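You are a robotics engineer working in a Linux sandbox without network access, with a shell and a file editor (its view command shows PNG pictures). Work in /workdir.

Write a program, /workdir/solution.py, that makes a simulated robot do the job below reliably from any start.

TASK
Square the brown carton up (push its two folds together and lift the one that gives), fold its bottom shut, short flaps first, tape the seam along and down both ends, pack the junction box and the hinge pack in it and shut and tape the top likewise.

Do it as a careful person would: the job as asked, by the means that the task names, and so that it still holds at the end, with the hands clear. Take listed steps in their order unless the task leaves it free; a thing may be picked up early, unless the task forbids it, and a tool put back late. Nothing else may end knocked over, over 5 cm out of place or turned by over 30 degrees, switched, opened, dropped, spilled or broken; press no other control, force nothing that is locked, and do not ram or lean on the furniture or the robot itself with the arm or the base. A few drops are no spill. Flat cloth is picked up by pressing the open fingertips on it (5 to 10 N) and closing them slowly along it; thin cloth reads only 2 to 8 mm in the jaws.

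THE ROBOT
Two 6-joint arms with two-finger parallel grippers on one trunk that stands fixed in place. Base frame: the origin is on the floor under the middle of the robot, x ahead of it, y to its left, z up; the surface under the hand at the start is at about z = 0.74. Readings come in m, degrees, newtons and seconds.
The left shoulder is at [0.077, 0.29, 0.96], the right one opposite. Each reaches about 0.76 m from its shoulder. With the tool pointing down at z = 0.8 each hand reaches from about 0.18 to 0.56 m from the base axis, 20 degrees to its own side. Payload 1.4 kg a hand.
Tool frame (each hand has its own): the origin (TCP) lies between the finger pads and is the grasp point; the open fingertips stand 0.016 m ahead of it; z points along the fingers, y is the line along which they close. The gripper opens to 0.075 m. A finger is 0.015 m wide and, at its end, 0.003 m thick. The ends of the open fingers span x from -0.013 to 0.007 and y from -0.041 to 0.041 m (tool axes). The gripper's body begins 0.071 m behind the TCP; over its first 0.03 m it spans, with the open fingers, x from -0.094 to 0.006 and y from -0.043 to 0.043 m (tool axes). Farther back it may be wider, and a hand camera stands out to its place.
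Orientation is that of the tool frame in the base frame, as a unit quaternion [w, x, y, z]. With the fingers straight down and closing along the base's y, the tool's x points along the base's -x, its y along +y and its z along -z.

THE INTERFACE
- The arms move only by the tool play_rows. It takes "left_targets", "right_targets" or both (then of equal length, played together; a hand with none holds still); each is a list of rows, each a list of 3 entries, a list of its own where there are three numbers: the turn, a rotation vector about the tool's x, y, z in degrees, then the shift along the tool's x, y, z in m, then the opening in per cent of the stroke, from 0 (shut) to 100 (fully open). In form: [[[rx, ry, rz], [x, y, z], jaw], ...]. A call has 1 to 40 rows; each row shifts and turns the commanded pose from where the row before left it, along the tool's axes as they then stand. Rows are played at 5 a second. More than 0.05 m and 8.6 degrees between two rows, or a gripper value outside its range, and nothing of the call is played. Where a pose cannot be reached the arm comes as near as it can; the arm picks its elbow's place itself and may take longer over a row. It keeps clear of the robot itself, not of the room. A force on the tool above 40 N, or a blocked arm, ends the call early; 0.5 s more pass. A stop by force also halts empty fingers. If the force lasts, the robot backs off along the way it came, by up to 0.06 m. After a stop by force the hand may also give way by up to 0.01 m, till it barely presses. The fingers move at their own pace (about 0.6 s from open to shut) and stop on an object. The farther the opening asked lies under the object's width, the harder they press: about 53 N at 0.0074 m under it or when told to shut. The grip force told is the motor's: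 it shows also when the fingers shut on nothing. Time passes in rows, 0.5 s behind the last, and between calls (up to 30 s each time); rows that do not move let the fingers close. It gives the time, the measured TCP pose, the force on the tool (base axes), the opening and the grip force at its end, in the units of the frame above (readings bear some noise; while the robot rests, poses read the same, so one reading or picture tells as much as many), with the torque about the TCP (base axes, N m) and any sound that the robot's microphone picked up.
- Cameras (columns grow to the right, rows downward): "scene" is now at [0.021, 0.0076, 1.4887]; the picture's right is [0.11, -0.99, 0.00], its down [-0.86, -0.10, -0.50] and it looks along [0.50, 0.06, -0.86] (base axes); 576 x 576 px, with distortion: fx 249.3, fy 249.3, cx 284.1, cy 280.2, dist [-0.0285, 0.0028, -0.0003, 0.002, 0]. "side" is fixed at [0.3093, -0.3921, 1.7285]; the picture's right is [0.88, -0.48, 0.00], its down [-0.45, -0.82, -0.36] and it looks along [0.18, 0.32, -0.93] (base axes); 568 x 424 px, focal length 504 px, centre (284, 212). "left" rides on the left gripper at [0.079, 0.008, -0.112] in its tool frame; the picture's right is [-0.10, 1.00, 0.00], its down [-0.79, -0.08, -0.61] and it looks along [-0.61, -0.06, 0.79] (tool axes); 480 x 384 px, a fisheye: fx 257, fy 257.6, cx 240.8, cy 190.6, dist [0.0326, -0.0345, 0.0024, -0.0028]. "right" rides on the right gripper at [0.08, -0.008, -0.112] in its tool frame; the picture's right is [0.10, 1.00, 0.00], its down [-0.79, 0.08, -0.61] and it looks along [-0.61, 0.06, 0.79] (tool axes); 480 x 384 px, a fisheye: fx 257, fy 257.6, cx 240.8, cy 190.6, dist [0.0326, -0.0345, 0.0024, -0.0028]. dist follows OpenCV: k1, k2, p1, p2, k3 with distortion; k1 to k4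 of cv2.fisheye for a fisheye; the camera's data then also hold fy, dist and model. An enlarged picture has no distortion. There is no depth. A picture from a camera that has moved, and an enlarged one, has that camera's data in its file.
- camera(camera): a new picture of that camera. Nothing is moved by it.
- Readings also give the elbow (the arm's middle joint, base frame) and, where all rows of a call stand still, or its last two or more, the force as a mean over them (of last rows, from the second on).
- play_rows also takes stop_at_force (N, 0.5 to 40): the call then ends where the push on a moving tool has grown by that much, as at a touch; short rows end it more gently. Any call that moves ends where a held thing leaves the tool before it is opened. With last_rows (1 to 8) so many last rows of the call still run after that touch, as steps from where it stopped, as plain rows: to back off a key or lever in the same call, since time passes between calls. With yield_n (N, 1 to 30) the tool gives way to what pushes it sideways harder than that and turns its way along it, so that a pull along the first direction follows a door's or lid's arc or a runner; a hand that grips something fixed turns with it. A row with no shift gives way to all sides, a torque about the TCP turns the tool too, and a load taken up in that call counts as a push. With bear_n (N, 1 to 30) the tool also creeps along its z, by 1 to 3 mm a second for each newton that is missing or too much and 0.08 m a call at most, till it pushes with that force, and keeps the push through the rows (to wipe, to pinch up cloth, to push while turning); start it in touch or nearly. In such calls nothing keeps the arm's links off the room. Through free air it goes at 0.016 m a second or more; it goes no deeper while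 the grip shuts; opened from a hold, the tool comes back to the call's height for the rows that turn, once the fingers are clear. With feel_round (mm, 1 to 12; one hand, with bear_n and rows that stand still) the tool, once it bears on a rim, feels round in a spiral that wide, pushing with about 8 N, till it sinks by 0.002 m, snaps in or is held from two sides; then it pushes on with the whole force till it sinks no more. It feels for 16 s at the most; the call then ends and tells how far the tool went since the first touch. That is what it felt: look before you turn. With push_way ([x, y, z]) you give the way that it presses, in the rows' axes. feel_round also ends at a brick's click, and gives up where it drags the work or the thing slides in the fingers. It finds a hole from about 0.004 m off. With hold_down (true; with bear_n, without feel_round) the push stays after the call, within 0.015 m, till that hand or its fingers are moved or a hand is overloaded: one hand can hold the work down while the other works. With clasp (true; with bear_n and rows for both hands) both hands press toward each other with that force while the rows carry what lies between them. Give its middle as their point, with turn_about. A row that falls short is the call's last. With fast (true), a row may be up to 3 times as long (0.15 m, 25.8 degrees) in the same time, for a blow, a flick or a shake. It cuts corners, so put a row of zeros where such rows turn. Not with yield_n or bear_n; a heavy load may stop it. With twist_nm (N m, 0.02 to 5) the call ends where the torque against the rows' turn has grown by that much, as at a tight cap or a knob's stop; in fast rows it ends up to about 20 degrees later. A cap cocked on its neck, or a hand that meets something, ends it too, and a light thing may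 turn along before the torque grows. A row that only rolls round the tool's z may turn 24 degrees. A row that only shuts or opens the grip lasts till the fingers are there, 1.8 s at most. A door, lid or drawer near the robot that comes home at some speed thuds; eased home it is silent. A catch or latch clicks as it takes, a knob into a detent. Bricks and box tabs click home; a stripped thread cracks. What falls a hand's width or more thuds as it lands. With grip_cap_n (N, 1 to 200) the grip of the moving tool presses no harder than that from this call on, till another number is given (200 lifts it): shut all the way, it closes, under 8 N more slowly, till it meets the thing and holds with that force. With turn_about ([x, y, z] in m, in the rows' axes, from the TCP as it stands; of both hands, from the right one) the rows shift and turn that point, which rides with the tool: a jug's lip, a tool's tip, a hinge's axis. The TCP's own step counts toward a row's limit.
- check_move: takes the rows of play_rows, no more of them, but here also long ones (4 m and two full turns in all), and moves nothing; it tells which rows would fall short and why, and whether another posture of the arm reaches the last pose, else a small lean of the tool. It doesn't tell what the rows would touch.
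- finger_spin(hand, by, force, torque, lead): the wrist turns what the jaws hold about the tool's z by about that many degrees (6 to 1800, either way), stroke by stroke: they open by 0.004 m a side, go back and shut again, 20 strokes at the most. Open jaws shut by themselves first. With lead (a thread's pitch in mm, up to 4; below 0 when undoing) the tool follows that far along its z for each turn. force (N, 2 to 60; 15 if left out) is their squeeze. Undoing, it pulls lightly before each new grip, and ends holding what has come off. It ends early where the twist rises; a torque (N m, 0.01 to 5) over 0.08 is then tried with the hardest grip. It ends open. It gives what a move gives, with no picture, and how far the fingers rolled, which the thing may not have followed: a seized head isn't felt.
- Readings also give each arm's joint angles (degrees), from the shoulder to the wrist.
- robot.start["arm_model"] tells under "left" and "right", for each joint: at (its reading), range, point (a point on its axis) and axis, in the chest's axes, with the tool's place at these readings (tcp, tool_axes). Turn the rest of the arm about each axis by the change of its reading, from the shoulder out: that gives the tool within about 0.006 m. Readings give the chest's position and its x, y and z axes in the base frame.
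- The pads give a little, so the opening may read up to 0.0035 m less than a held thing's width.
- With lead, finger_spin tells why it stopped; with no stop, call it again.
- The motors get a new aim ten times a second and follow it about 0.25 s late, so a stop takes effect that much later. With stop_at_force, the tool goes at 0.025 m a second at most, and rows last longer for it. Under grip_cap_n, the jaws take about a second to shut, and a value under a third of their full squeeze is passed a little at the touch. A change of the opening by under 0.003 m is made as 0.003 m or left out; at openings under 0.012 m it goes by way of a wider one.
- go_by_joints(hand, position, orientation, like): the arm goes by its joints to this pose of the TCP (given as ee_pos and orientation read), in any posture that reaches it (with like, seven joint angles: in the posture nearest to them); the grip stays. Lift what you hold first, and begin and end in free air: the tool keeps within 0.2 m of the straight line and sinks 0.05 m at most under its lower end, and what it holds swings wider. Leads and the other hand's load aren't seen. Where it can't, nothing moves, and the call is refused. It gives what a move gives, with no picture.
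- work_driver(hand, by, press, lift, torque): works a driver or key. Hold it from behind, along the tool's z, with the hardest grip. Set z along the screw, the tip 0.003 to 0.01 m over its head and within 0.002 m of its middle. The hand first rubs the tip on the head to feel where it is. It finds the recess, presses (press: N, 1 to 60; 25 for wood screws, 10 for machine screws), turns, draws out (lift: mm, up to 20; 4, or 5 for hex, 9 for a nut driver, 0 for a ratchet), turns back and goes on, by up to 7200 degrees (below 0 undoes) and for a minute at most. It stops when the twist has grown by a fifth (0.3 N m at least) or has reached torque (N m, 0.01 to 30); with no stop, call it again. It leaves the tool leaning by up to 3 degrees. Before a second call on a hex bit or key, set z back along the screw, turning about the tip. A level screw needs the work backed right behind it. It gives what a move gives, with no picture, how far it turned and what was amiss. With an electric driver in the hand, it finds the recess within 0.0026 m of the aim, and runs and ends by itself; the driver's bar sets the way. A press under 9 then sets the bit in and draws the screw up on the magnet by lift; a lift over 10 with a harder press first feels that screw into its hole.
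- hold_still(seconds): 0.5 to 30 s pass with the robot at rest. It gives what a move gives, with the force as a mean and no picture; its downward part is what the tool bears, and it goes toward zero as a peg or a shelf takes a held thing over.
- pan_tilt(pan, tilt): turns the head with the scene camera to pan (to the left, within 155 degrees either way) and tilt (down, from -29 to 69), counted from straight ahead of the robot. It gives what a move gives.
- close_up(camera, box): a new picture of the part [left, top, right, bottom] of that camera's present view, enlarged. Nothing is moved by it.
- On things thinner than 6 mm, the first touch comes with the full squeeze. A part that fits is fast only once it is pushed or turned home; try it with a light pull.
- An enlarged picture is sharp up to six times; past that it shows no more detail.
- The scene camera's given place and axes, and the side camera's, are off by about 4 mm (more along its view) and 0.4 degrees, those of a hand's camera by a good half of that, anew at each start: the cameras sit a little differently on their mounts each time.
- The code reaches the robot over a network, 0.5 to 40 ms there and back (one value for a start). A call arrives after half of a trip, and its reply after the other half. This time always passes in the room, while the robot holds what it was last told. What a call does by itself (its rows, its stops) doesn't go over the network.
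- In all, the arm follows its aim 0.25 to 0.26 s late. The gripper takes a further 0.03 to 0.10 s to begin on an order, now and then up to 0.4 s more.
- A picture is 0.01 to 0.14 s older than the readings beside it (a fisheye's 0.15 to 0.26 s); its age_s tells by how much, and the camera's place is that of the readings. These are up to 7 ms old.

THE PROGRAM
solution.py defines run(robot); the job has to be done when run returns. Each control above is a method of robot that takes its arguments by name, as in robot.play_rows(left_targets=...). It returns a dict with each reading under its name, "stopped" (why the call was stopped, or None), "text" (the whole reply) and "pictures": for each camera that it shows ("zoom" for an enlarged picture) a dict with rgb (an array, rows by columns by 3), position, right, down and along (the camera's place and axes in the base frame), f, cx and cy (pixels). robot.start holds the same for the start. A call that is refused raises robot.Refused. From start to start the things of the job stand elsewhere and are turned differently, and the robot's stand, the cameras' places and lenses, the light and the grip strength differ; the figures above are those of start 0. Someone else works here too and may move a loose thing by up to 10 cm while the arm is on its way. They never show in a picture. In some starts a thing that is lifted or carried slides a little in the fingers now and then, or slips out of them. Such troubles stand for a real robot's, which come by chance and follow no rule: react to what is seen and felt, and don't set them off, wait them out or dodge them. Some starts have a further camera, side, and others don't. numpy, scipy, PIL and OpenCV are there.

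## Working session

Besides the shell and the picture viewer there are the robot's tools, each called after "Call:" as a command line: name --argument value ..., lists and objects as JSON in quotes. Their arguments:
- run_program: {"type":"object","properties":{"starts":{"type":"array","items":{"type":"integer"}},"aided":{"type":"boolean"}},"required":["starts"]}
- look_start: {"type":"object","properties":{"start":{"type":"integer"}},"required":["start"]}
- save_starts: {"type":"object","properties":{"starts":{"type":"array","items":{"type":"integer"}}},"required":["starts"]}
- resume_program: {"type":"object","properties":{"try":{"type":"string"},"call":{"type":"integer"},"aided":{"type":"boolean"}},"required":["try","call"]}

Start 0 reads:
clock: 0.0
left_ee_pos: [0.3037, 0.14, 0.9744]
left_orientation: [0.003, 0.006, 1.0, 0.004]
left_force: [-0.1, -0.2, 0.1]
left_torque: [0.01, 0.0, 0.0]
left_opening: 0.0749
left_finger_force: 0.1
left_joint angles: [29.4, 12.5, 0.0, 91.9, 75.6, 90.5, 28.7]
left_elbow: [0.1269, 0.2621, 1.218]
right_ee_pos: [0.3071, -0.5406, 0.9531]
right_orientation: [0.001, 0.006, 1.0, -0.008]
right_force: [-0.3, 0.0, 0.2]
right_torque: [-0.01, -0.01, 0.01]
right_opening: 0.0749
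right_finger_force: 0.1
right_joint angles: [-39.4, 23.0, 0.0, 82.9, 73.4, 90.6, -38.6]
right_elbow: [0.1549, -0.378, 1.203]
chest position: [0.0, -0.0001, 0.9601]
chest axes: [[1.0, 0.0, 0.0], [0.0, 1.0, 0.0], [0.0, 0.0, 1.0]]
head pan, tilt: [6.4, 59.8]
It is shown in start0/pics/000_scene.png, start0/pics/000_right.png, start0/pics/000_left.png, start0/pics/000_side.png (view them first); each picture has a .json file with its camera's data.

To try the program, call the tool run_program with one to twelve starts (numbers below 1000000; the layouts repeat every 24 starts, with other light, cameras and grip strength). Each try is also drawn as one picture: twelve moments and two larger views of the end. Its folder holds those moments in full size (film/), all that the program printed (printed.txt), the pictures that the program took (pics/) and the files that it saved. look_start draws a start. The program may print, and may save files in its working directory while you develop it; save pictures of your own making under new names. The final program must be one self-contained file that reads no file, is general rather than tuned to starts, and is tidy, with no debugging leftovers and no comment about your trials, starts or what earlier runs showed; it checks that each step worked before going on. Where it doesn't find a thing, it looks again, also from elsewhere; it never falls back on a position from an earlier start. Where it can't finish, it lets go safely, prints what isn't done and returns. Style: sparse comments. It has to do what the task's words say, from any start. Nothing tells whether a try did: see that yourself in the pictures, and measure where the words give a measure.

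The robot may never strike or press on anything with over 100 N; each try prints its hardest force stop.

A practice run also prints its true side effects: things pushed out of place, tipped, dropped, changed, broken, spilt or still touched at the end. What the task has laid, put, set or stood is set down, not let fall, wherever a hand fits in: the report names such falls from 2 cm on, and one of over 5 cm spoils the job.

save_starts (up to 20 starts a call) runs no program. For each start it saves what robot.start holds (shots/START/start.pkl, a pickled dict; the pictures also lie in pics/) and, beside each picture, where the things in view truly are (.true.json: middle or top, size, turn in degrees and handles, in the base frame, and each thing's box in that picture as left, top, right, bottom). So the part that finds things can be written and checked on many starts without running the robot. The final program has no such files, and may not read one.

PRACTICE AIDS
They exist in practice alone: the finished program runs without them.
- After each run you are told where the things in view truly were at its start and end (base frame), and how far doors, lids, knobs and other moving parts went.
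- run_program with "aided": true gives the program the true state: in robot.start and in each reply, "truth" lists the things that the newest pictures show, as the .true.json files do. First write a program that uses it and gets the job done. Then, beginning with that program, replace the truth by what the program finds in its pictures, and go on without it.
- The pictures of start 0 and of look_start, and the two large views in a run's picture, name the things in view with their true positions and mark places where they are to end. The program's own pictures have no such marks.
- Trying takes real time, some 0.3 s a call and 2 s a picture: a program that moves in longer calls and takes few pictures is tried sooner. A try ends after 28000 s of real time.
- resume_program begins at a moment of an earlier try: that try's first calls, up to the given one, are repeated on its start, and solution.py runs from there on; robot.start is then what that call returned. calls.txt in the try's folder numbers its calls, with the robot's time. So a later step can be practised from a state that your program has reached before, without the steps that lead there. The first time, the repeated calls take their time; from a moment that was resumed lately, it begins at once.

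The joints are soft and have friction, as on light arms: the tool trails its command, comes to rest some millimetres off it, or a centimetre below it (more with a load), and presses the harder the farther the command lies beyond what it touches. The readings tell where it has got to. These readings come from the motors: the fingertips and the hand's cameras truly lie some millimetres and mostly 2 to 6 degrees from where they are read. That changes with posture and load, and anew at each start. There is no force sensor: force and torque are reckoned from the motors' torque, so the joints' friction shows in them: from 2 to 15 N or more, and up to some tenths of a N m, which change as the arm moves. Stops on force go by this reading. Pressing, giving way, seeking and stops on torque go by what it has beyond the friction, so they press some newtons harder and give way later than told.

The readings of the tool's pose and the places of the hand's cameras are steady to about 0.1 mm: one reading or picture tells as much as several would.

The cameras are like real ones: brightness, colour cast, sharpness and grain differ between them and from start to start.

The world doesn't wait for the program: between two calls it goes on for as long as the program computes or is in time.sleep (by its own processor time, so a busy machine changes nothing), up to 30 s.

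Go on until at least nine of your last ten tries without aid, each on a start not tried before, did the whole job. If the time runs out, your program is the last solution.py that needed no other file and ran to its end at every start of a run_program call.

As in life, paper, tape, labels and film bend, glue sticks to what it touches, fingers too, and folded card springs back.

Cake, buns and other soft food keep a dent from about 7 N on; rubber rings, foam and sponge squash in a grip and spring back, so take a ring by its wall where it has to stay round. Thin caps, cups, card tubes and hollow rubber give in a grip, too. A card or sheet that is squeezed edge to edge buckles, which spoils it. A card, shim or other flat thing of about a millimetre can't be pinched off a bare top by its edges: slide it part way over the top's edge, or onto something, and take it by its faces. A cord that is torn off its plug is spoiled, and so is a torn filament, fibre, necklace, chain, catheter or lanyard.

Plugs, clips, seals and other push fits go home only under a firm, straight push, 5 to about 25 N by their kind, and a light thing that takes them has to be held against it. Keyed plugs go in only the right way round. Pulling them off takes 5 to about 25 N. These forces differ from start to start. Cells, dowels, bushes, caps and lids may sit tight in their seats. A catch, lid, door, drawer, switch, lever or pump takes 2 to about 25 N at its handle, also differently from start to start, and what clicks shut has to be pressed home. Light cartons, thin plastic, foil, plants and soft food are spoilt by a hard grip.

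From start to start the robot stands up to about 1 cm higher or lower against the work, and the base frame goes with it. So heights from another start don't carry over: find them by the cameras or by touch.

```bash
cd /workdir && ls -laR . | head -50 && cat start0/pics/*.json && nproc && free -g && python3 --version
```

```text
.:
total 16
drwxr-xr-x  4 agent agent 4096 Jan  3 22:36 .
drwxr-xr-x 22 root  root  4096 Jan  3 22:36 ..
drwxr-xr-x  2 agent agent 4096 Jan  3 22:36 pics
drwxr-xr-x  3 agent agent 4096 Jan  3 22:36 start0

./pics:
total 8
drwxr-xr-x 2 agent agent 4096 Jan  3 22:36 .
drwxr-xr-x 4 agent agent 4096 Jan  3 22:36 ..

./start0:
total 12
drwxr-xr-x 3 agent agent 4096 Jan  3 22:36 .
drwxr-xr-x 4 agent agent 4096 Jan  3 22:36 ..
drwxr-xr-x 2 agent agent 4096 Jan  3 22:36 pics

./start0/pics:
total 1420
drwxr-xr-x 2 agent agent   4096 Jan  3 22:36 .
drwxr-xr-x 3 agent agent   4096 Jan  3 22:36 ..
-rw-r--r-- 1 agent agent    275 Jan  1  1970 000_left.json
-rw-r--r-- 1 agent agent 304970 Jan  1  1970 000_left.png
-rw-r--r-- 1 agent agent    276 Jan  1  1970 000_right.json
-rw-r--r-- 1 agent agent 272810 Jan  1  1970 000_right.png
-rw-r--r-- 1 agent agent    275 Jan  1  1970 000_scene.json
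-rw-r--r-- 1 agent agent 461399 Jan  1  1970 000_scene.png
-rw-r--r-- 1 agent agent    199 Jan  1  1970 000_side.json
-rw-r--r-- 1 agent agent 382204 Jan  1  1970 000_side.png
{"position": [0.2239, 0.1476, 1.0872], "right": [0.1091, 0.994, 0.0073], "down": [0.7821, -0.0903, 0.6165], "along": [0.6135, -0.0616, -0.7873], "f": 257.0, "cx": 240.8, "cy": 190.6, "fy": 257.6, "dist": [0.0326, -0.0345, 0.0024, -0.0028], "model": "fisheye", "age_s": 0.211}{"position": [0.228, -0.5468, 1.0653], "right": [-0.0849, 0.9963, -0.0156], "down": [0.7858, 0.0765, 0.6138], "along": [0.6126, 0.0398, -0.7894], "f": 257.0, "cx": 240.8, "cy": 190.6, "fy": 257.6, "dist": [0.0326, -0.0345, 0.0024, -0.0028], "model": "fisheye", "age_s": 0.216}{"position": [0.021, 0.0076, 1.4887], "right": [0.1119, -0.9937, 0.0], "down": [-0.8592, -0.0968, -0.5025], "along": [0.4993, 0.0562, -0.8646], "f": 249.3, "cx": 284.1, "cy": 280.2, "fy": 249.3, "dist": [-0.0285, 0.0028, -0.0003, 0.002, 0], "model": "radial", "age_s": 0.026}{"position": [0.3093, -0.3921, 1.7285], "right": [0.8764, -0.4816, 0.0], "down": [-0.4485, -0.8162, -0.3642], "along": [0.1754, 0.3192, -0.9313], "f": 504.2, "cx": 284.0, "cy": 212.0, "age_s": 0.056}2
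               total        used        free      shared  buff/cache   available
Mem:               3           0           3           0           0           3
Swap:              0           0           0
Python 3.13.15
```

View /workdir/start0/pics/000_scene.png

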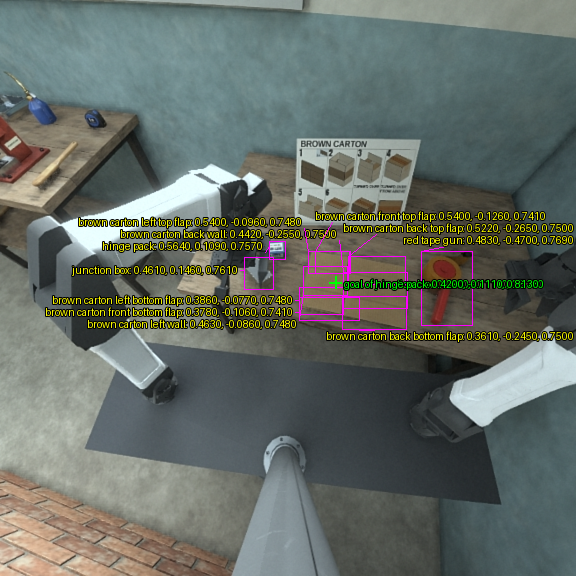

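View /workdir/start0/pics/000_side.png

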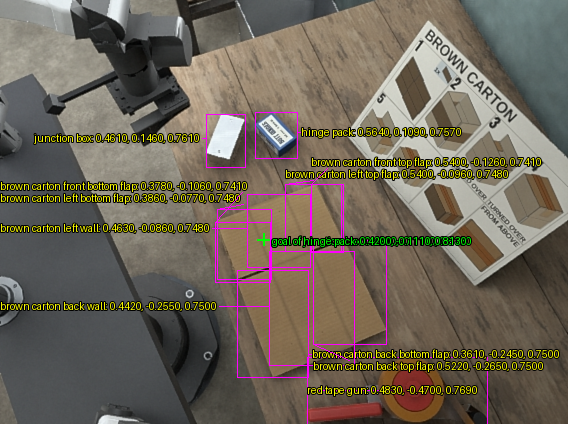

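View /workdir/start0/pics/000_left.png

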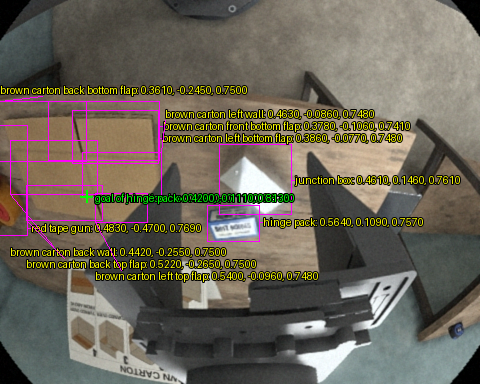

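View /workdir/start0/pics/000_right.png

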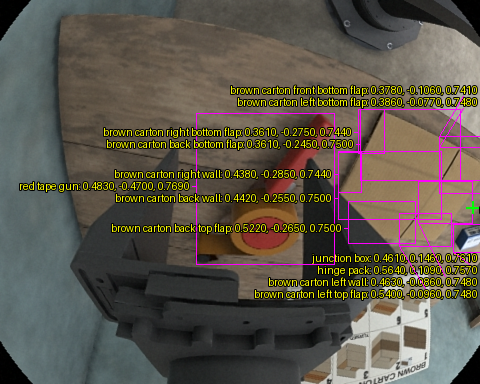

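Call:
save_starts --starts '[0,1,2,3,4,5,6,7,8,9,10,11]'

```text
shots/0: start.pkl, pics/000_scene.true.json, pics/000_right.true.json, pics/000_left.true.json, pics/000_side.true.json
shots/1: start.pkl, pics/000_scene.true.json, pics/000_right.true.json, pics/000_left.true.json, pics/000_side.true.json
shots/2: start.pkl, pics/000_scene.true.json, pics/000_right.true.json, pics/000_left.true.json, pics/000_side.true.json
shots/3: start.pkl, pics/000_scene.true.json, pics/000_right.true.json, pics/000_left.true.json, pics/000_side.true.json
shots/4: start.pkl, pics/000_scene.true.json, pics/000_right.true.json, pics/000_left.true.json, pics/000_side.true.json
shots/5: start.pkl, pics/000_scene.true.json, pics/000_right.true.json, pics/000_left.true.json, pics/000_side.true.json
shots/6: start.pkl, pics/000_scene.true.json, pics/000_right.true.json, pics/000_left.true.json, pics/000_side.true.json
shots/7: start.pkl, pics/000_scene.true.json, pics/000_right.true.json, pics/000_left.true.json, pics/000_side.true.json
shots/8: start.pkl, pics/000_scene.true.json, pics/000_right.true.json, pics/000_left.true.json, pics/000_side.true.json
shots/9: start.pkl, pics/000_scene.true.json, pics/000_right.true.json, pics/000_left.true.json, pics/000_side.true.json
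shots/10: start.pkl, pics/000_scene.true.json, pics/000_right.true.json, pics/000_left.true.json, pics/000_side.true.json
shots/11: start.pkl, pics/000_scene.true.json, pics/000_right.true.json, pics/000_left.true.json, pics/000_side.true.json
```

Call:
save_starts --starts '[12,13,14,15,16,17,18,19,20,21,22,23]'

```text
shots/12: start.pkl, pics/000_scene.true.json, pics/000_right.true.json, pics/000_left.true.json, pics/000_side.true.json
shots/13: start.pkl, pics/000_scene.true.json, pics/000_right.true.json, pics/000_left.true.json, pics/000_side.true.json
shots/14: start.pkl, pics/000_scene.true.json, pics/000_right.true.json, pics/000_left.true.json, pics/000_side.true.json
shots/15: start.pkl, pics/000_scene.true.json, pics/000_right.true.json, pics/000_left.true.json, pics/000_side.true.json
shots/16: start.pkl, pics/000_scene.true.json, pics/000_right.true.json, pics/000_left.true.json, pics/000_side.true.json
shots/17: start.pkl, pics/000_scene.true.json, pics/000_right.true.json, pics/000_left.true.json, pics/000_side.true.json
shots/18: start.pkl, pics/000_scene.true.json, pics/000_right.true.json, pics/000_left.true.json, pics/000_side.true.json
shots/19: start.pkl, pics/000_scene.true.json, pics/000_right.true.json, pics/000_left.true.json, pics/000_side.true.json
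shots/20: start.pkl, pics/000_scene.true.json, pics/000_right.true.json, pics/000_left.true.json, pics/000_side.true.json
shots/21: start.pkl, pics/000_scene.true.json, pics/000_right.true.json, pics/000_left.true.json, pics/000_side.true.json
shots/22: start.pkl, pics/000_scene.true.json, pics/000_right.true.json, pics/000_left.true.json, pics/000_side.true.json
shots/23: start.pkl, pics/000_scene.true.json, pics/000_right.true.json, pics/000_left.true.json, pics/000_side.true.json
```

```bash
cd /workdir && ls shots/0 shots/0/pics && python3 -c "
import json,pickle
for c in ['scene','side','right']:
    print(c); print(open(f'shots/0/pics/000_{c}.true.json').read())
s=pickle.load(open('shots/0/start.pkl','rb'))
for k,v in s.items():
    if k!='pictures': print(k, ':', v)
print({k:{kk:(vv if kk!='rgb' else vv.shape) for kk,vv in v.items()} for k,v in s['pictures'].items()})
"
```

```text
shots/0:
pics
start.pkl

shots/0/pics:
000_left.json
000_left.png
000_left.true.json
000_right.json
000_right.png
000_right.true.json
000_scene.json
000_scene.png
000_scene.true.json
000_side.json
000_side.png
000_side.true.json
scene
{"time_s": 0.0, "things": [{"name": "junction box", "centre": [0.461, 0.146, 0.761], "size": [0.102, 0.054, 0.042], "yaw": 44.0, "tilt": 0, "foot_top_z": [0.74, 0.782], "box": [244, 257, 273, 289]}, {"name": "brown carton inside", "top": [0.42, -0.111, 0.813], "size": [0.188, 0.128], "yaw": -97.0}, {"name": "hinge pack", "centre": [0.564, 0.109, 0.757], "size": [0.085, 0.05, 0.034], "yaw": 101.0, "tilt": 0, "foot_top_z": [0.74, 0.774], "box": [269, 241, 285, 259]}, {"name": "red tape gun", "centre": [0.483, -0.47, 0.769], "size": [0.307, 0.125, 0.058], "yaw": -24.0, "tilt": 0, "foot_top_z": [0.74, 0.798], "handles": [[0.391, -0.448, 0.769]], "box": [421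, 251, 472, 325]}, {"name": "brown carton left bottom flap", "centre": [0.386, -0.077, 0.748], "handles": [[0.356, -0.095, 0.748]], "moves": "turns", "axis": [-0.12, -0.99, 0.03], "pivot": [0.421, -0.081, 0.748], "now": 0.0, "shut_open": [90.0, 0.0], "box": [299, 287, 343, 314]}, {"name": "brown carton right bottom flap", "centre": [0.361, -0.275, 0.744], "handles": [[0.337, -0.25, 0.743]], "moves": "turns", "axis": [0.12, 0.99, -0.03], "pivot": [0.396, -0.28, 0.744], "now": -0.0, "shut_open": [90.0, 0.0]}, {"name": "brown carton front bottom flap", "centre": [0.378, -0.106, 0.741], "handles": [[0.355, -0.071, 0.741]], "moves": "turns", "axis": [0.12, 0.99, 0.0], "pivot": [0.414, -0.111, 0.741], "now": 0.0, "shut_open": [90.0, 0.0], "box": [299, 297, 359, 320]}, {"name": "brown carton right wall", "centre": [0.438, -0.285, 0.744], "moves": "turns", "axis": [-0.99, 0.12, 0.0], "pivot": [0.447, -0.215, 0.743], "now": 2.0, "shut_open": [90.0, 0.0]}, {"name": "brown carton left wall", "centre": [0.463, -0.086, 0.748], "moves": "turns", "axis": [-0.99, 0.12, 0.0], "pivot": [0.454, -0.156, 0.748], "now": 2.0, "shut_open": [90.0, 0.0], "box": [303, 266, 347, 295]}, {"name": "brown carton back bottom flap", "centre": [0.361, -0.245, 0.75], "handles": [[0.33, -0.274, 0.75]], "moves": "turns", "axis": [-0.12, -0.99, 0.0], "pivot": [0.396, -0.249, 0.75], "now": 0.0, "shut_open": [90.0, 0.0], "box": [342, 296, 406, 329]}, {"name": "brown carton back wall", "centre": [0.442, -0.255, 0.75], "moves": "turns", "axis": [-0.99, 0.12, 0.0], "pivot": [0.429, -0.354, 0.748], "now": 178.0, "shut_open": [90.0, 0.0], "box": [343, 272, 407, 308]}, {"name": "brown carton back top flap", "centre": [0.522, -0.265, 0.75], "handles": [[0.549, -0.269, 0.75]], "moves": "turns", "axis": [0.12, 0.99, 0.0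], "pivot": [0.487, -0.261, 0.75], "now": 0.0, "shut_open": [90.0, 0.0], "box": [348, 256, 405, 284]}, {"name": "brown carton left top flap", "centre": [0.54, -0.096, 0.748], "handles": [[0.567, -0.099, 0.748]], "moves": "turns", "axis": [0.12, 0.99, -0.03], "pivot": [0.504, -0.092, 0.748], "now": 0.0, "shut_open": [90.0, 0.0], "box": [308, 251, 349, 273]}, {"name": "brown carton front top flap", "centre": [0.54, -0.126, 0.741], "handles": [[0.567, -0.13, 0.741]], "moves": "turns", "axis": [-0.12, -0.99, 0.0], "pivot": [0.504, -0.122, 0.741], "now": 0.0, "shut_open": [90.0, 0.0], "box": [315, 251, 350, 273]}]}
side
{"time_s": 0.0, "things": [{"name": "junction box", "centre": [0.461, 0.146, 0.761], "size": [0.102, 0.054, 0.042], "yaw": 44.0, "tilt": 0, "foot_top_z": [0.74, 0.782], "box": [206, 114, 245, 167]}, {"name": "brown carton inside", "top": [0.42, -0.111, 0.813], "size": [0.188, 0.128], "yaw": -97.0}, {"name": "hinge pack", "centre": [0.564, 0.109, 0.757], "size": [0.085, 0.05, 0.034], "yaw": 101.0, "tilt": 0, "foot_top_z": [0.74, 0.774], "box": [255, 112, 297, 158]}, {"name": "red tape gun", "centre": [0.483, -0.47, 0.769], "size": [0.307, 0.125, 0.058], "yaw": -24.0, "tilt": 0, "foot_top_z": [0.74, 0.798], "handles": [[0.391, -0.448, 0.769]], "box": [307, 357, 487, 424]}, {"name": "brown carton left bottom flap", "centre": [0.386, -0.077, 0.748], "handles": [[0.356, -0.095, 0.748]], "moves": "turns", "axis": [-0.12, -0.99, 0.03], "pivot": [0.421, -0.081, 0.748], "now": 0.0, "shut_open": [90.0, 0.0], "box": [217, 209, 271, 279]}, {"name": "brown carton right bottom flap", "centre": [0.361, -0.275, 0.744], "handles": [[0.337, -0.25, 0.743]], "moves": "turns", "axis": [0.12, 0.99, -0.03], "pivot": [0.396, -0.28, 0.744], "now": -0.0, "shut_open": [90.0, 0.0]}, {"name":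 "brown carton front bottom flap", "centre": [0.378, -0.106, 0.741], "handles": [[0.355, -0.071, 0.741]], "moves": "turns", "axis": [0.12, 0.99, 0.0], "pivot": [0.414, -0.111, 0.741], "now": 0.0, "shut_open": [90.0, 0.0], "box": [215, 222, 270, 282]}, {"name": "brown carton right wall", "centre": [0.438, -0.285, 0.744], "moves": "turns", "axis": [-0.99, 0.12, 0.0], "pivot": [0.447, -0.215, 0.743], "now": 2.0, "shut_open": [90.0, 0.0]}, {"name": "brown carton left wall", "centre": [0.463, -0.086, 0.748], "moves": "turns", "axis": [-0.99, 0.12, 0.0], "pivot": [0.454, -0.156, 0.748], "now": 2.0, "shut_open": [90.0, 0.0], "box": [247, 194, 310, 267]}, {"name": "brown carton back bottom flap", "centre": [0.361, -0.245, 0.75], "handles": [[0.33, -0.274, 0.75]], "moves": "turns", "axis": [-0.12, -0.99, 0.0], "pivot": [0.396, -0.249, 0.75], "now": 0.0, "shut_open": [90.0, 0.0], "box": [237, 270, 308, 377]}, {"name": "brown carton back wall", "centre": [0.442, -0.255, 0.75], "moves": "turns", "axis": [-0.99, 0.12, 0.0], "pivot": [0.429, -0.354, 0.748], "now": 178.0, "shut_open": [90.0, 0.0], "box": [269, 251, 354, 365]}, {"name": "brown carton back top flap", "centre": [0.522, -0.265, 0.75], "handles": [[0.549, -0.269, 0.75]], "moves": "turns", "axis": [0.12, 0.99, 0.0], "pivot": [0.487, -0.261, 0.75], "now": 0.0, "shut_open": [90.0, 0.0], "box": [313, 240, 386, 344]}, {"name": "brown carton left top flap", "centre": [0.54, -0.096, 0.748], "handles": [[0.567, -0.099, 0.748]], "moves": "turns", "axis": [0.12, 0.99, -0.03], "pivot": [0.504, -0.092, 0.748], "now": 0.0, "shut_open": [90.0, 0.0], "box": [285, 184, 341, 251]}, {"name": "brown carton front top flap", "centre": [0.54, -0.126, 0.741], "handles": [[0.567, -0.13, 0.741]], "moves": "turns", "axis": [-0.12, -0.99, 0.0], "pivot":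 [0.504, -0.122, 0.741], "now": 0.0, "shut_open": [90.0, 0.0], "box": [311, 184, 343, 252]}]}
right
{"time_s": 0.0, "things": [{"name": "junction box", "centre": [0.461, 0.146, 0.761], "size": [0.102, 0.054, 0.042], "yaw": 44.0, "tilt": 0, "foot_top_z": [0.74, 0.782], "box": [485, 188, 508, 232]}, {"name": "brown carton inside", "top": [0.42, -0.111, 0.813], "size": [0.188, 0.128], "yaw": -97.0}, {"name": "hinge pack", "centre": [0.564, 0.109, 0.757], "size": [0.085, 0.05, 0.034], "yaw": 101.0, "tilt": 0, "foot_top_z": [0.74, 0.774], "box": [453, 224, 486, 252]}, {"name": "red tape gun", "centre": [0.483, -0.47, 0.769], "size": [0.307, 0.125, 0.058], "yaw": -24.0, "tilt": 0, "foot_top_z": [0.74, 0.798], "handles": [[0.391, -0.448, 0.769]], "box": [196, 113, 334, 264]}, {"name": "brown carton left bottom flap", "centre": [0.386, -0.077, 0.748], "handles": [[0.356, -0.095, 0.748]], "moves": "turns", "axis": [-0.12, -0.99, 0.03], "pivot": [0.421, -0.081, 0.748], "now": 0.0, "shut_open": [90.0, 0.0], "box": [439, 147, 488, 193]}, {"name": "brown carton right bottom flap", "centre": [0.361, -0.275, 0.744], "handles": [[0.337, -0.25, 0.743]], "moves": "turns", "axis": [0.12, 0.99, -0.03], "pivot": [0.396, -0.28, 0.744], "now": -0.0, "shut_open": [90.0, 0.0], "box": [358, 109, 384, 153]}, {"name": "brown carton front bottom flap", "centre": [0.378, -0.106, 0.741], "handles": [[0.355, -0.071, 0.741]], "moves": "turns", "axis": [0.12, 0.99, 0.0], "pivot": [0.414, -0.111, 0.741], "now": 0.0, "shut_open": [90.0, 0.0], "box": [439, 136, 487, 180]}, {"name": "brown carton right wall", "centre": [0.438, -0.285, 0.744], "moves": "turns", "axis": [-0.99, 0.12, 0.0], "pivot": [0.447, -0.215, 0.743], "now": 2.0, "shut_open": [90.0, 0.0], "box": [338, 152, 361, 192]}, {"name": "brown carton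 left wall", "centre": [0.463, -0.086, 0.748], "moves": "turns", "axis": [-0.99, 0.12, 0.0], "pivot": [0.454, -0.156, 0.748], "now": 2.0, "shut_open": [90.0, 0.0], "box": [418, 181, 472, 223]}, {"name": "brown carton back bottom flap", "centre": [0.361, -0.245, 0.75], "handles": [[0.33, -0.274, 0.75]], "moves": "turns", "axis": [-0.12, -0.99, 0.0], "pivot": [0.396, -0.249, 0.75], "now": 0.0, "shut_open": [90.0, 0.0], "box": [360, 109, 460, 180]}, {"name": "brown carton back wall", "centre": [0.442, -0.255, 0.75], "moves": "turns", "axis": [-0.99, 0.12, 0.0], "pivot": [0.429, -0.354, 0.748], "now": 178.0, "shut_open": [90.0, 0.0], "box": [338, 151, 441, 219]}, {"name": "brown carton back top flap", "centre": [0.522, -0.265, 0.75], "handles": [[0.549, -0.269, 0.75]], "moves": "turns", "axis": [0.12, 0.99, 0.0], "pivot": [0.487, -0.261, 0.75], "now": 0.0, "shut_open": [90.0, 0.0], "box": [348, 201, 415, 243]}, {"name": "brown carton left top flap", "centre": [0.54, -0.096, 0.748], "handles": [[0.567, -0.099, 0.748]], "moves": "turns", "axis": [0.12, 0.99, -0.03], "pivot": [0.504, -0.092, 0.748], "now": 0.0, "shut_open": [90.0, 0.0], "box": [399, 213, 451, 246]}, {"name": "brown carton front top flap", "centre": [0.54, -0.126, 0.741], "handles": [[0.567, -0.13, 0.741]], "moves": "turns", "axis": [-0.12, -0.99, 0.0], "pivot": [0.504, -0.122, 0.741], "now": 0.0, "shut_open": [90.0, 0.0]}]}
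stopped : None
text : clock: 0.0
left_ee_pos: [0.3037, 0.14, 0.9744]
left_orientation: [0.003, 0.006, 1.0, 0.004]
left_force: [-0.1, -0.2, 0.1]
left_torque: [0.01, 0.0, 0.0]
left_opening: 0.0749
left_finger_force: 0.1
left_joint angles: [29.4, 12.5, 0.0, 91.9, 75.6, 90.5, 28.7]
left_elbow: [0.1269, 0.2621, 1.218]
right_ee_pos: [0.3071, -0.5406, 0.9531]
right_orientation: [0.001, 0.006, 1.0, -0.008]
right_force: [-0.3, 0.0, 0.2]
right_torque: [-0.01, -0.01, 0.01]
right_opening: 0.0749
right_finger_force: 0.1
right_joint angles: [-39.4, 23.0, 0.0, 82.9, 73.4, 90.6, -38.6]
right_elbow: [0.1549, -0.378, 1.203]
chest position: [0.0, -0.0001, 0.9601]
chest axes: [[1.0, 0.0, 0.0], [0.0, 1.0, 0.0], [0.0, 0.0, 1.0]]
head pan, tilt: [6.4, 59.8]
clock : 0.0
left_ee_pos : [0.3037, 0.14, 0.9744]
left_orientation : [0.003, 0.006, 1.0, 0.004]
left_force : [-0.1, -0.2, 0.1]
left_torque : [0.01, 0.0, 0.0]
left_opening : 0.0749
left_finger_force : 0.1
left_joint angles : [29.4, 12.5, 0.0, 91.9, 75.6, 90.5, 28.7]
left_elbow : [0.1269, 0.2621, 1.218]
right_ee_pos : [0.3071, -0.5406, 0.9531]
right_orientation : [0.001, 0.006, 1.0, -0.008]
right_force : [-0.3, 0.0, 0.2]
right_torque : [-0.01, -0.01, 0.01]
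right_opening : 0.0749
right_finger_force : 0.1
right_joint angles : [-39.4, 23.0, 0.0, 82.9, 73.4, 90.6, -38.6]
right_elbow : [0.1549, -0.378, 1.203]
chest position : [0.0, -0.0001, 0.9601]
chest axes : [[1.0, 0.0, 0.0], [0.0, 1.0, 0.0], [0.0, 0.0, 1.0]]
head pan, tilt : [6.4, 59.8]
arm_model : {'left': {'at': [29.44, 12.46, 0.0, 91.89, 75.61, 90.47, 28.75], 'range': [[-148.0, 173.0], [-88.0, 118.0], [0.0, 0.0], [2.0, 175.0], [-88.0, 88.0], [2.0, 178.0], [-118.0, 118.0]], 'point': [[0.06, 0.3, -0.0409], [0.0774, 0.2901, 0.0], [0.0774, 0.2901, 0.0], [0.127, 0.2622, 0.2578], [0.3467, 0.1382, 0.2552], [0.3811, 0.1188, 0.1812], [0.3469, 0.1384, 0.1459]], 'axis': [[0.0, 0.0, -1.0], [0.4915, 0.8709, 0.0], [0.0, 0.0, 0.0], [0.4915, 0.8709, 0.0], [0.4915, 0.8709, 0.0], [0.8709, -0.4915, 0.0007], [-0.0046, -0.0068, 1.0]], 'slides': [False, False, False, False, False, False, False], 'tcp': [0.3035, 0.1398, 0.0147], 'tool_axes': [[-0.9999, 0.0121, -0.0045], [0.0121, 0.9999, 0.0068], [0.0046, 0.0068, -1.0]]}, 'right': {'at': [-39.38, 23.03, 0.0, 82.9, 73.45, 90.59, -38.64], 'range': [[-148.0, 173.0], [-88.0, 118.0], [0.0, 0.0], [2.0, 175.0], [-88.0, 88.0], [2.0, 178.0], [-118.0, 118.0]], 'point': [[0.06, -0.3, -0.0409], [0.0755, -0.3127, 0.0], [0.0755, -0.3127, 0.0], [0.1553, -0.3782, 0.243], [0.3502, -0.5381, 0.2334], [0.3813, -0.5637, 0.1598], [0.3508, -0.5392, 0.1241]], 'axis': [[0.0, 0.0, 1.0], [0.6344, 0.773, 0.0], [0.0, 0.0, 0.0], [0.6344, 0.773, 0.0], [0.6344, 0.773, 0.0], [-0.773, 0.6344, -0.0109], [0.0018, -0.0149, -0.9999]], 'slides': [False, False, False, False, False, False, False], 'tcp': [0.3071, -0.5406, -0.007], 'tool_axes': [[-0.9999, 0.0128, -0.002], [0.0129, 0.9998, -0.0149], [0.0018, -0.0149, -0.9999]]}}
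{'scene': {'position': array([0.021 , 0.0076, 1.4887]), 'right': array([ 0.1119, -0.9937,  0.    ]), 'down': array([-0.8592, -0.0968, -0.5025]), 'along': array([ 0.4993,  0.0562, -0.8646]), 'f': 249.3, 'cx': 284.1, 'cy': 280.2, 'fy': 249.3, 'dist': array([-0.0285,  0.0028, -0.0003,  0.002 ,  0.    ]), 'model': 'radial', 'age_s': 0.026, 'rgb': (576, 576, 3)}, 'right': {'position': array([ 0.228 , -0.5468,  1.0653]), 'right': array([-0.0849,  0.9963, -0.0156]), 'down': array([0.7858, 0.0765, 0.6138]), 'along': array([ 0.6126,  0.0398, -0.7894]), 'f': 257.0, 'cx': 240.8, 'cy': 190.6, 'fy': 257.6, 'dist': array([ 0.0326, -0.0345,  0.0024, -0.0028]), 'model': 'fisheye', 'age_s': 0.216, 'rgb': (384, 480, 3)}, 'left': {'position': array([0.2239, 0.1476, 1.0872]), 'right': array([0.1091, 0.994 , 0.0073]), 'down': array([ 0.7821, -0.0903,  0.6165]), 'along': array([ 0.6135, -0.0616, -0.7873]), 'f': 257.0, 'cx': 240.8, 'cy': 190.6, 'fy': 257.6, 'dist': array([ 0.0326, -0.0345,  0.0024, -0.0028]), 'model': 'fisheye', 'age_s': 0.211, 'rgb': (384, 480, 3)}, 'side': {'position': array([ 0.3093, -0.3921,  1.7285]), 'right': array([ 0.8764, -0.4816,  0.    ]), 'down': array([-0.4485, -0.8162, -0.3642]), 'along': array([ 0.1754,  0.3192, -0.9313]), 'f': 504.2, 'cx': 284.0, 'cy': 212.0, 'age_s': 0.056, 'rgb': (424, 568, 3)}}
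```

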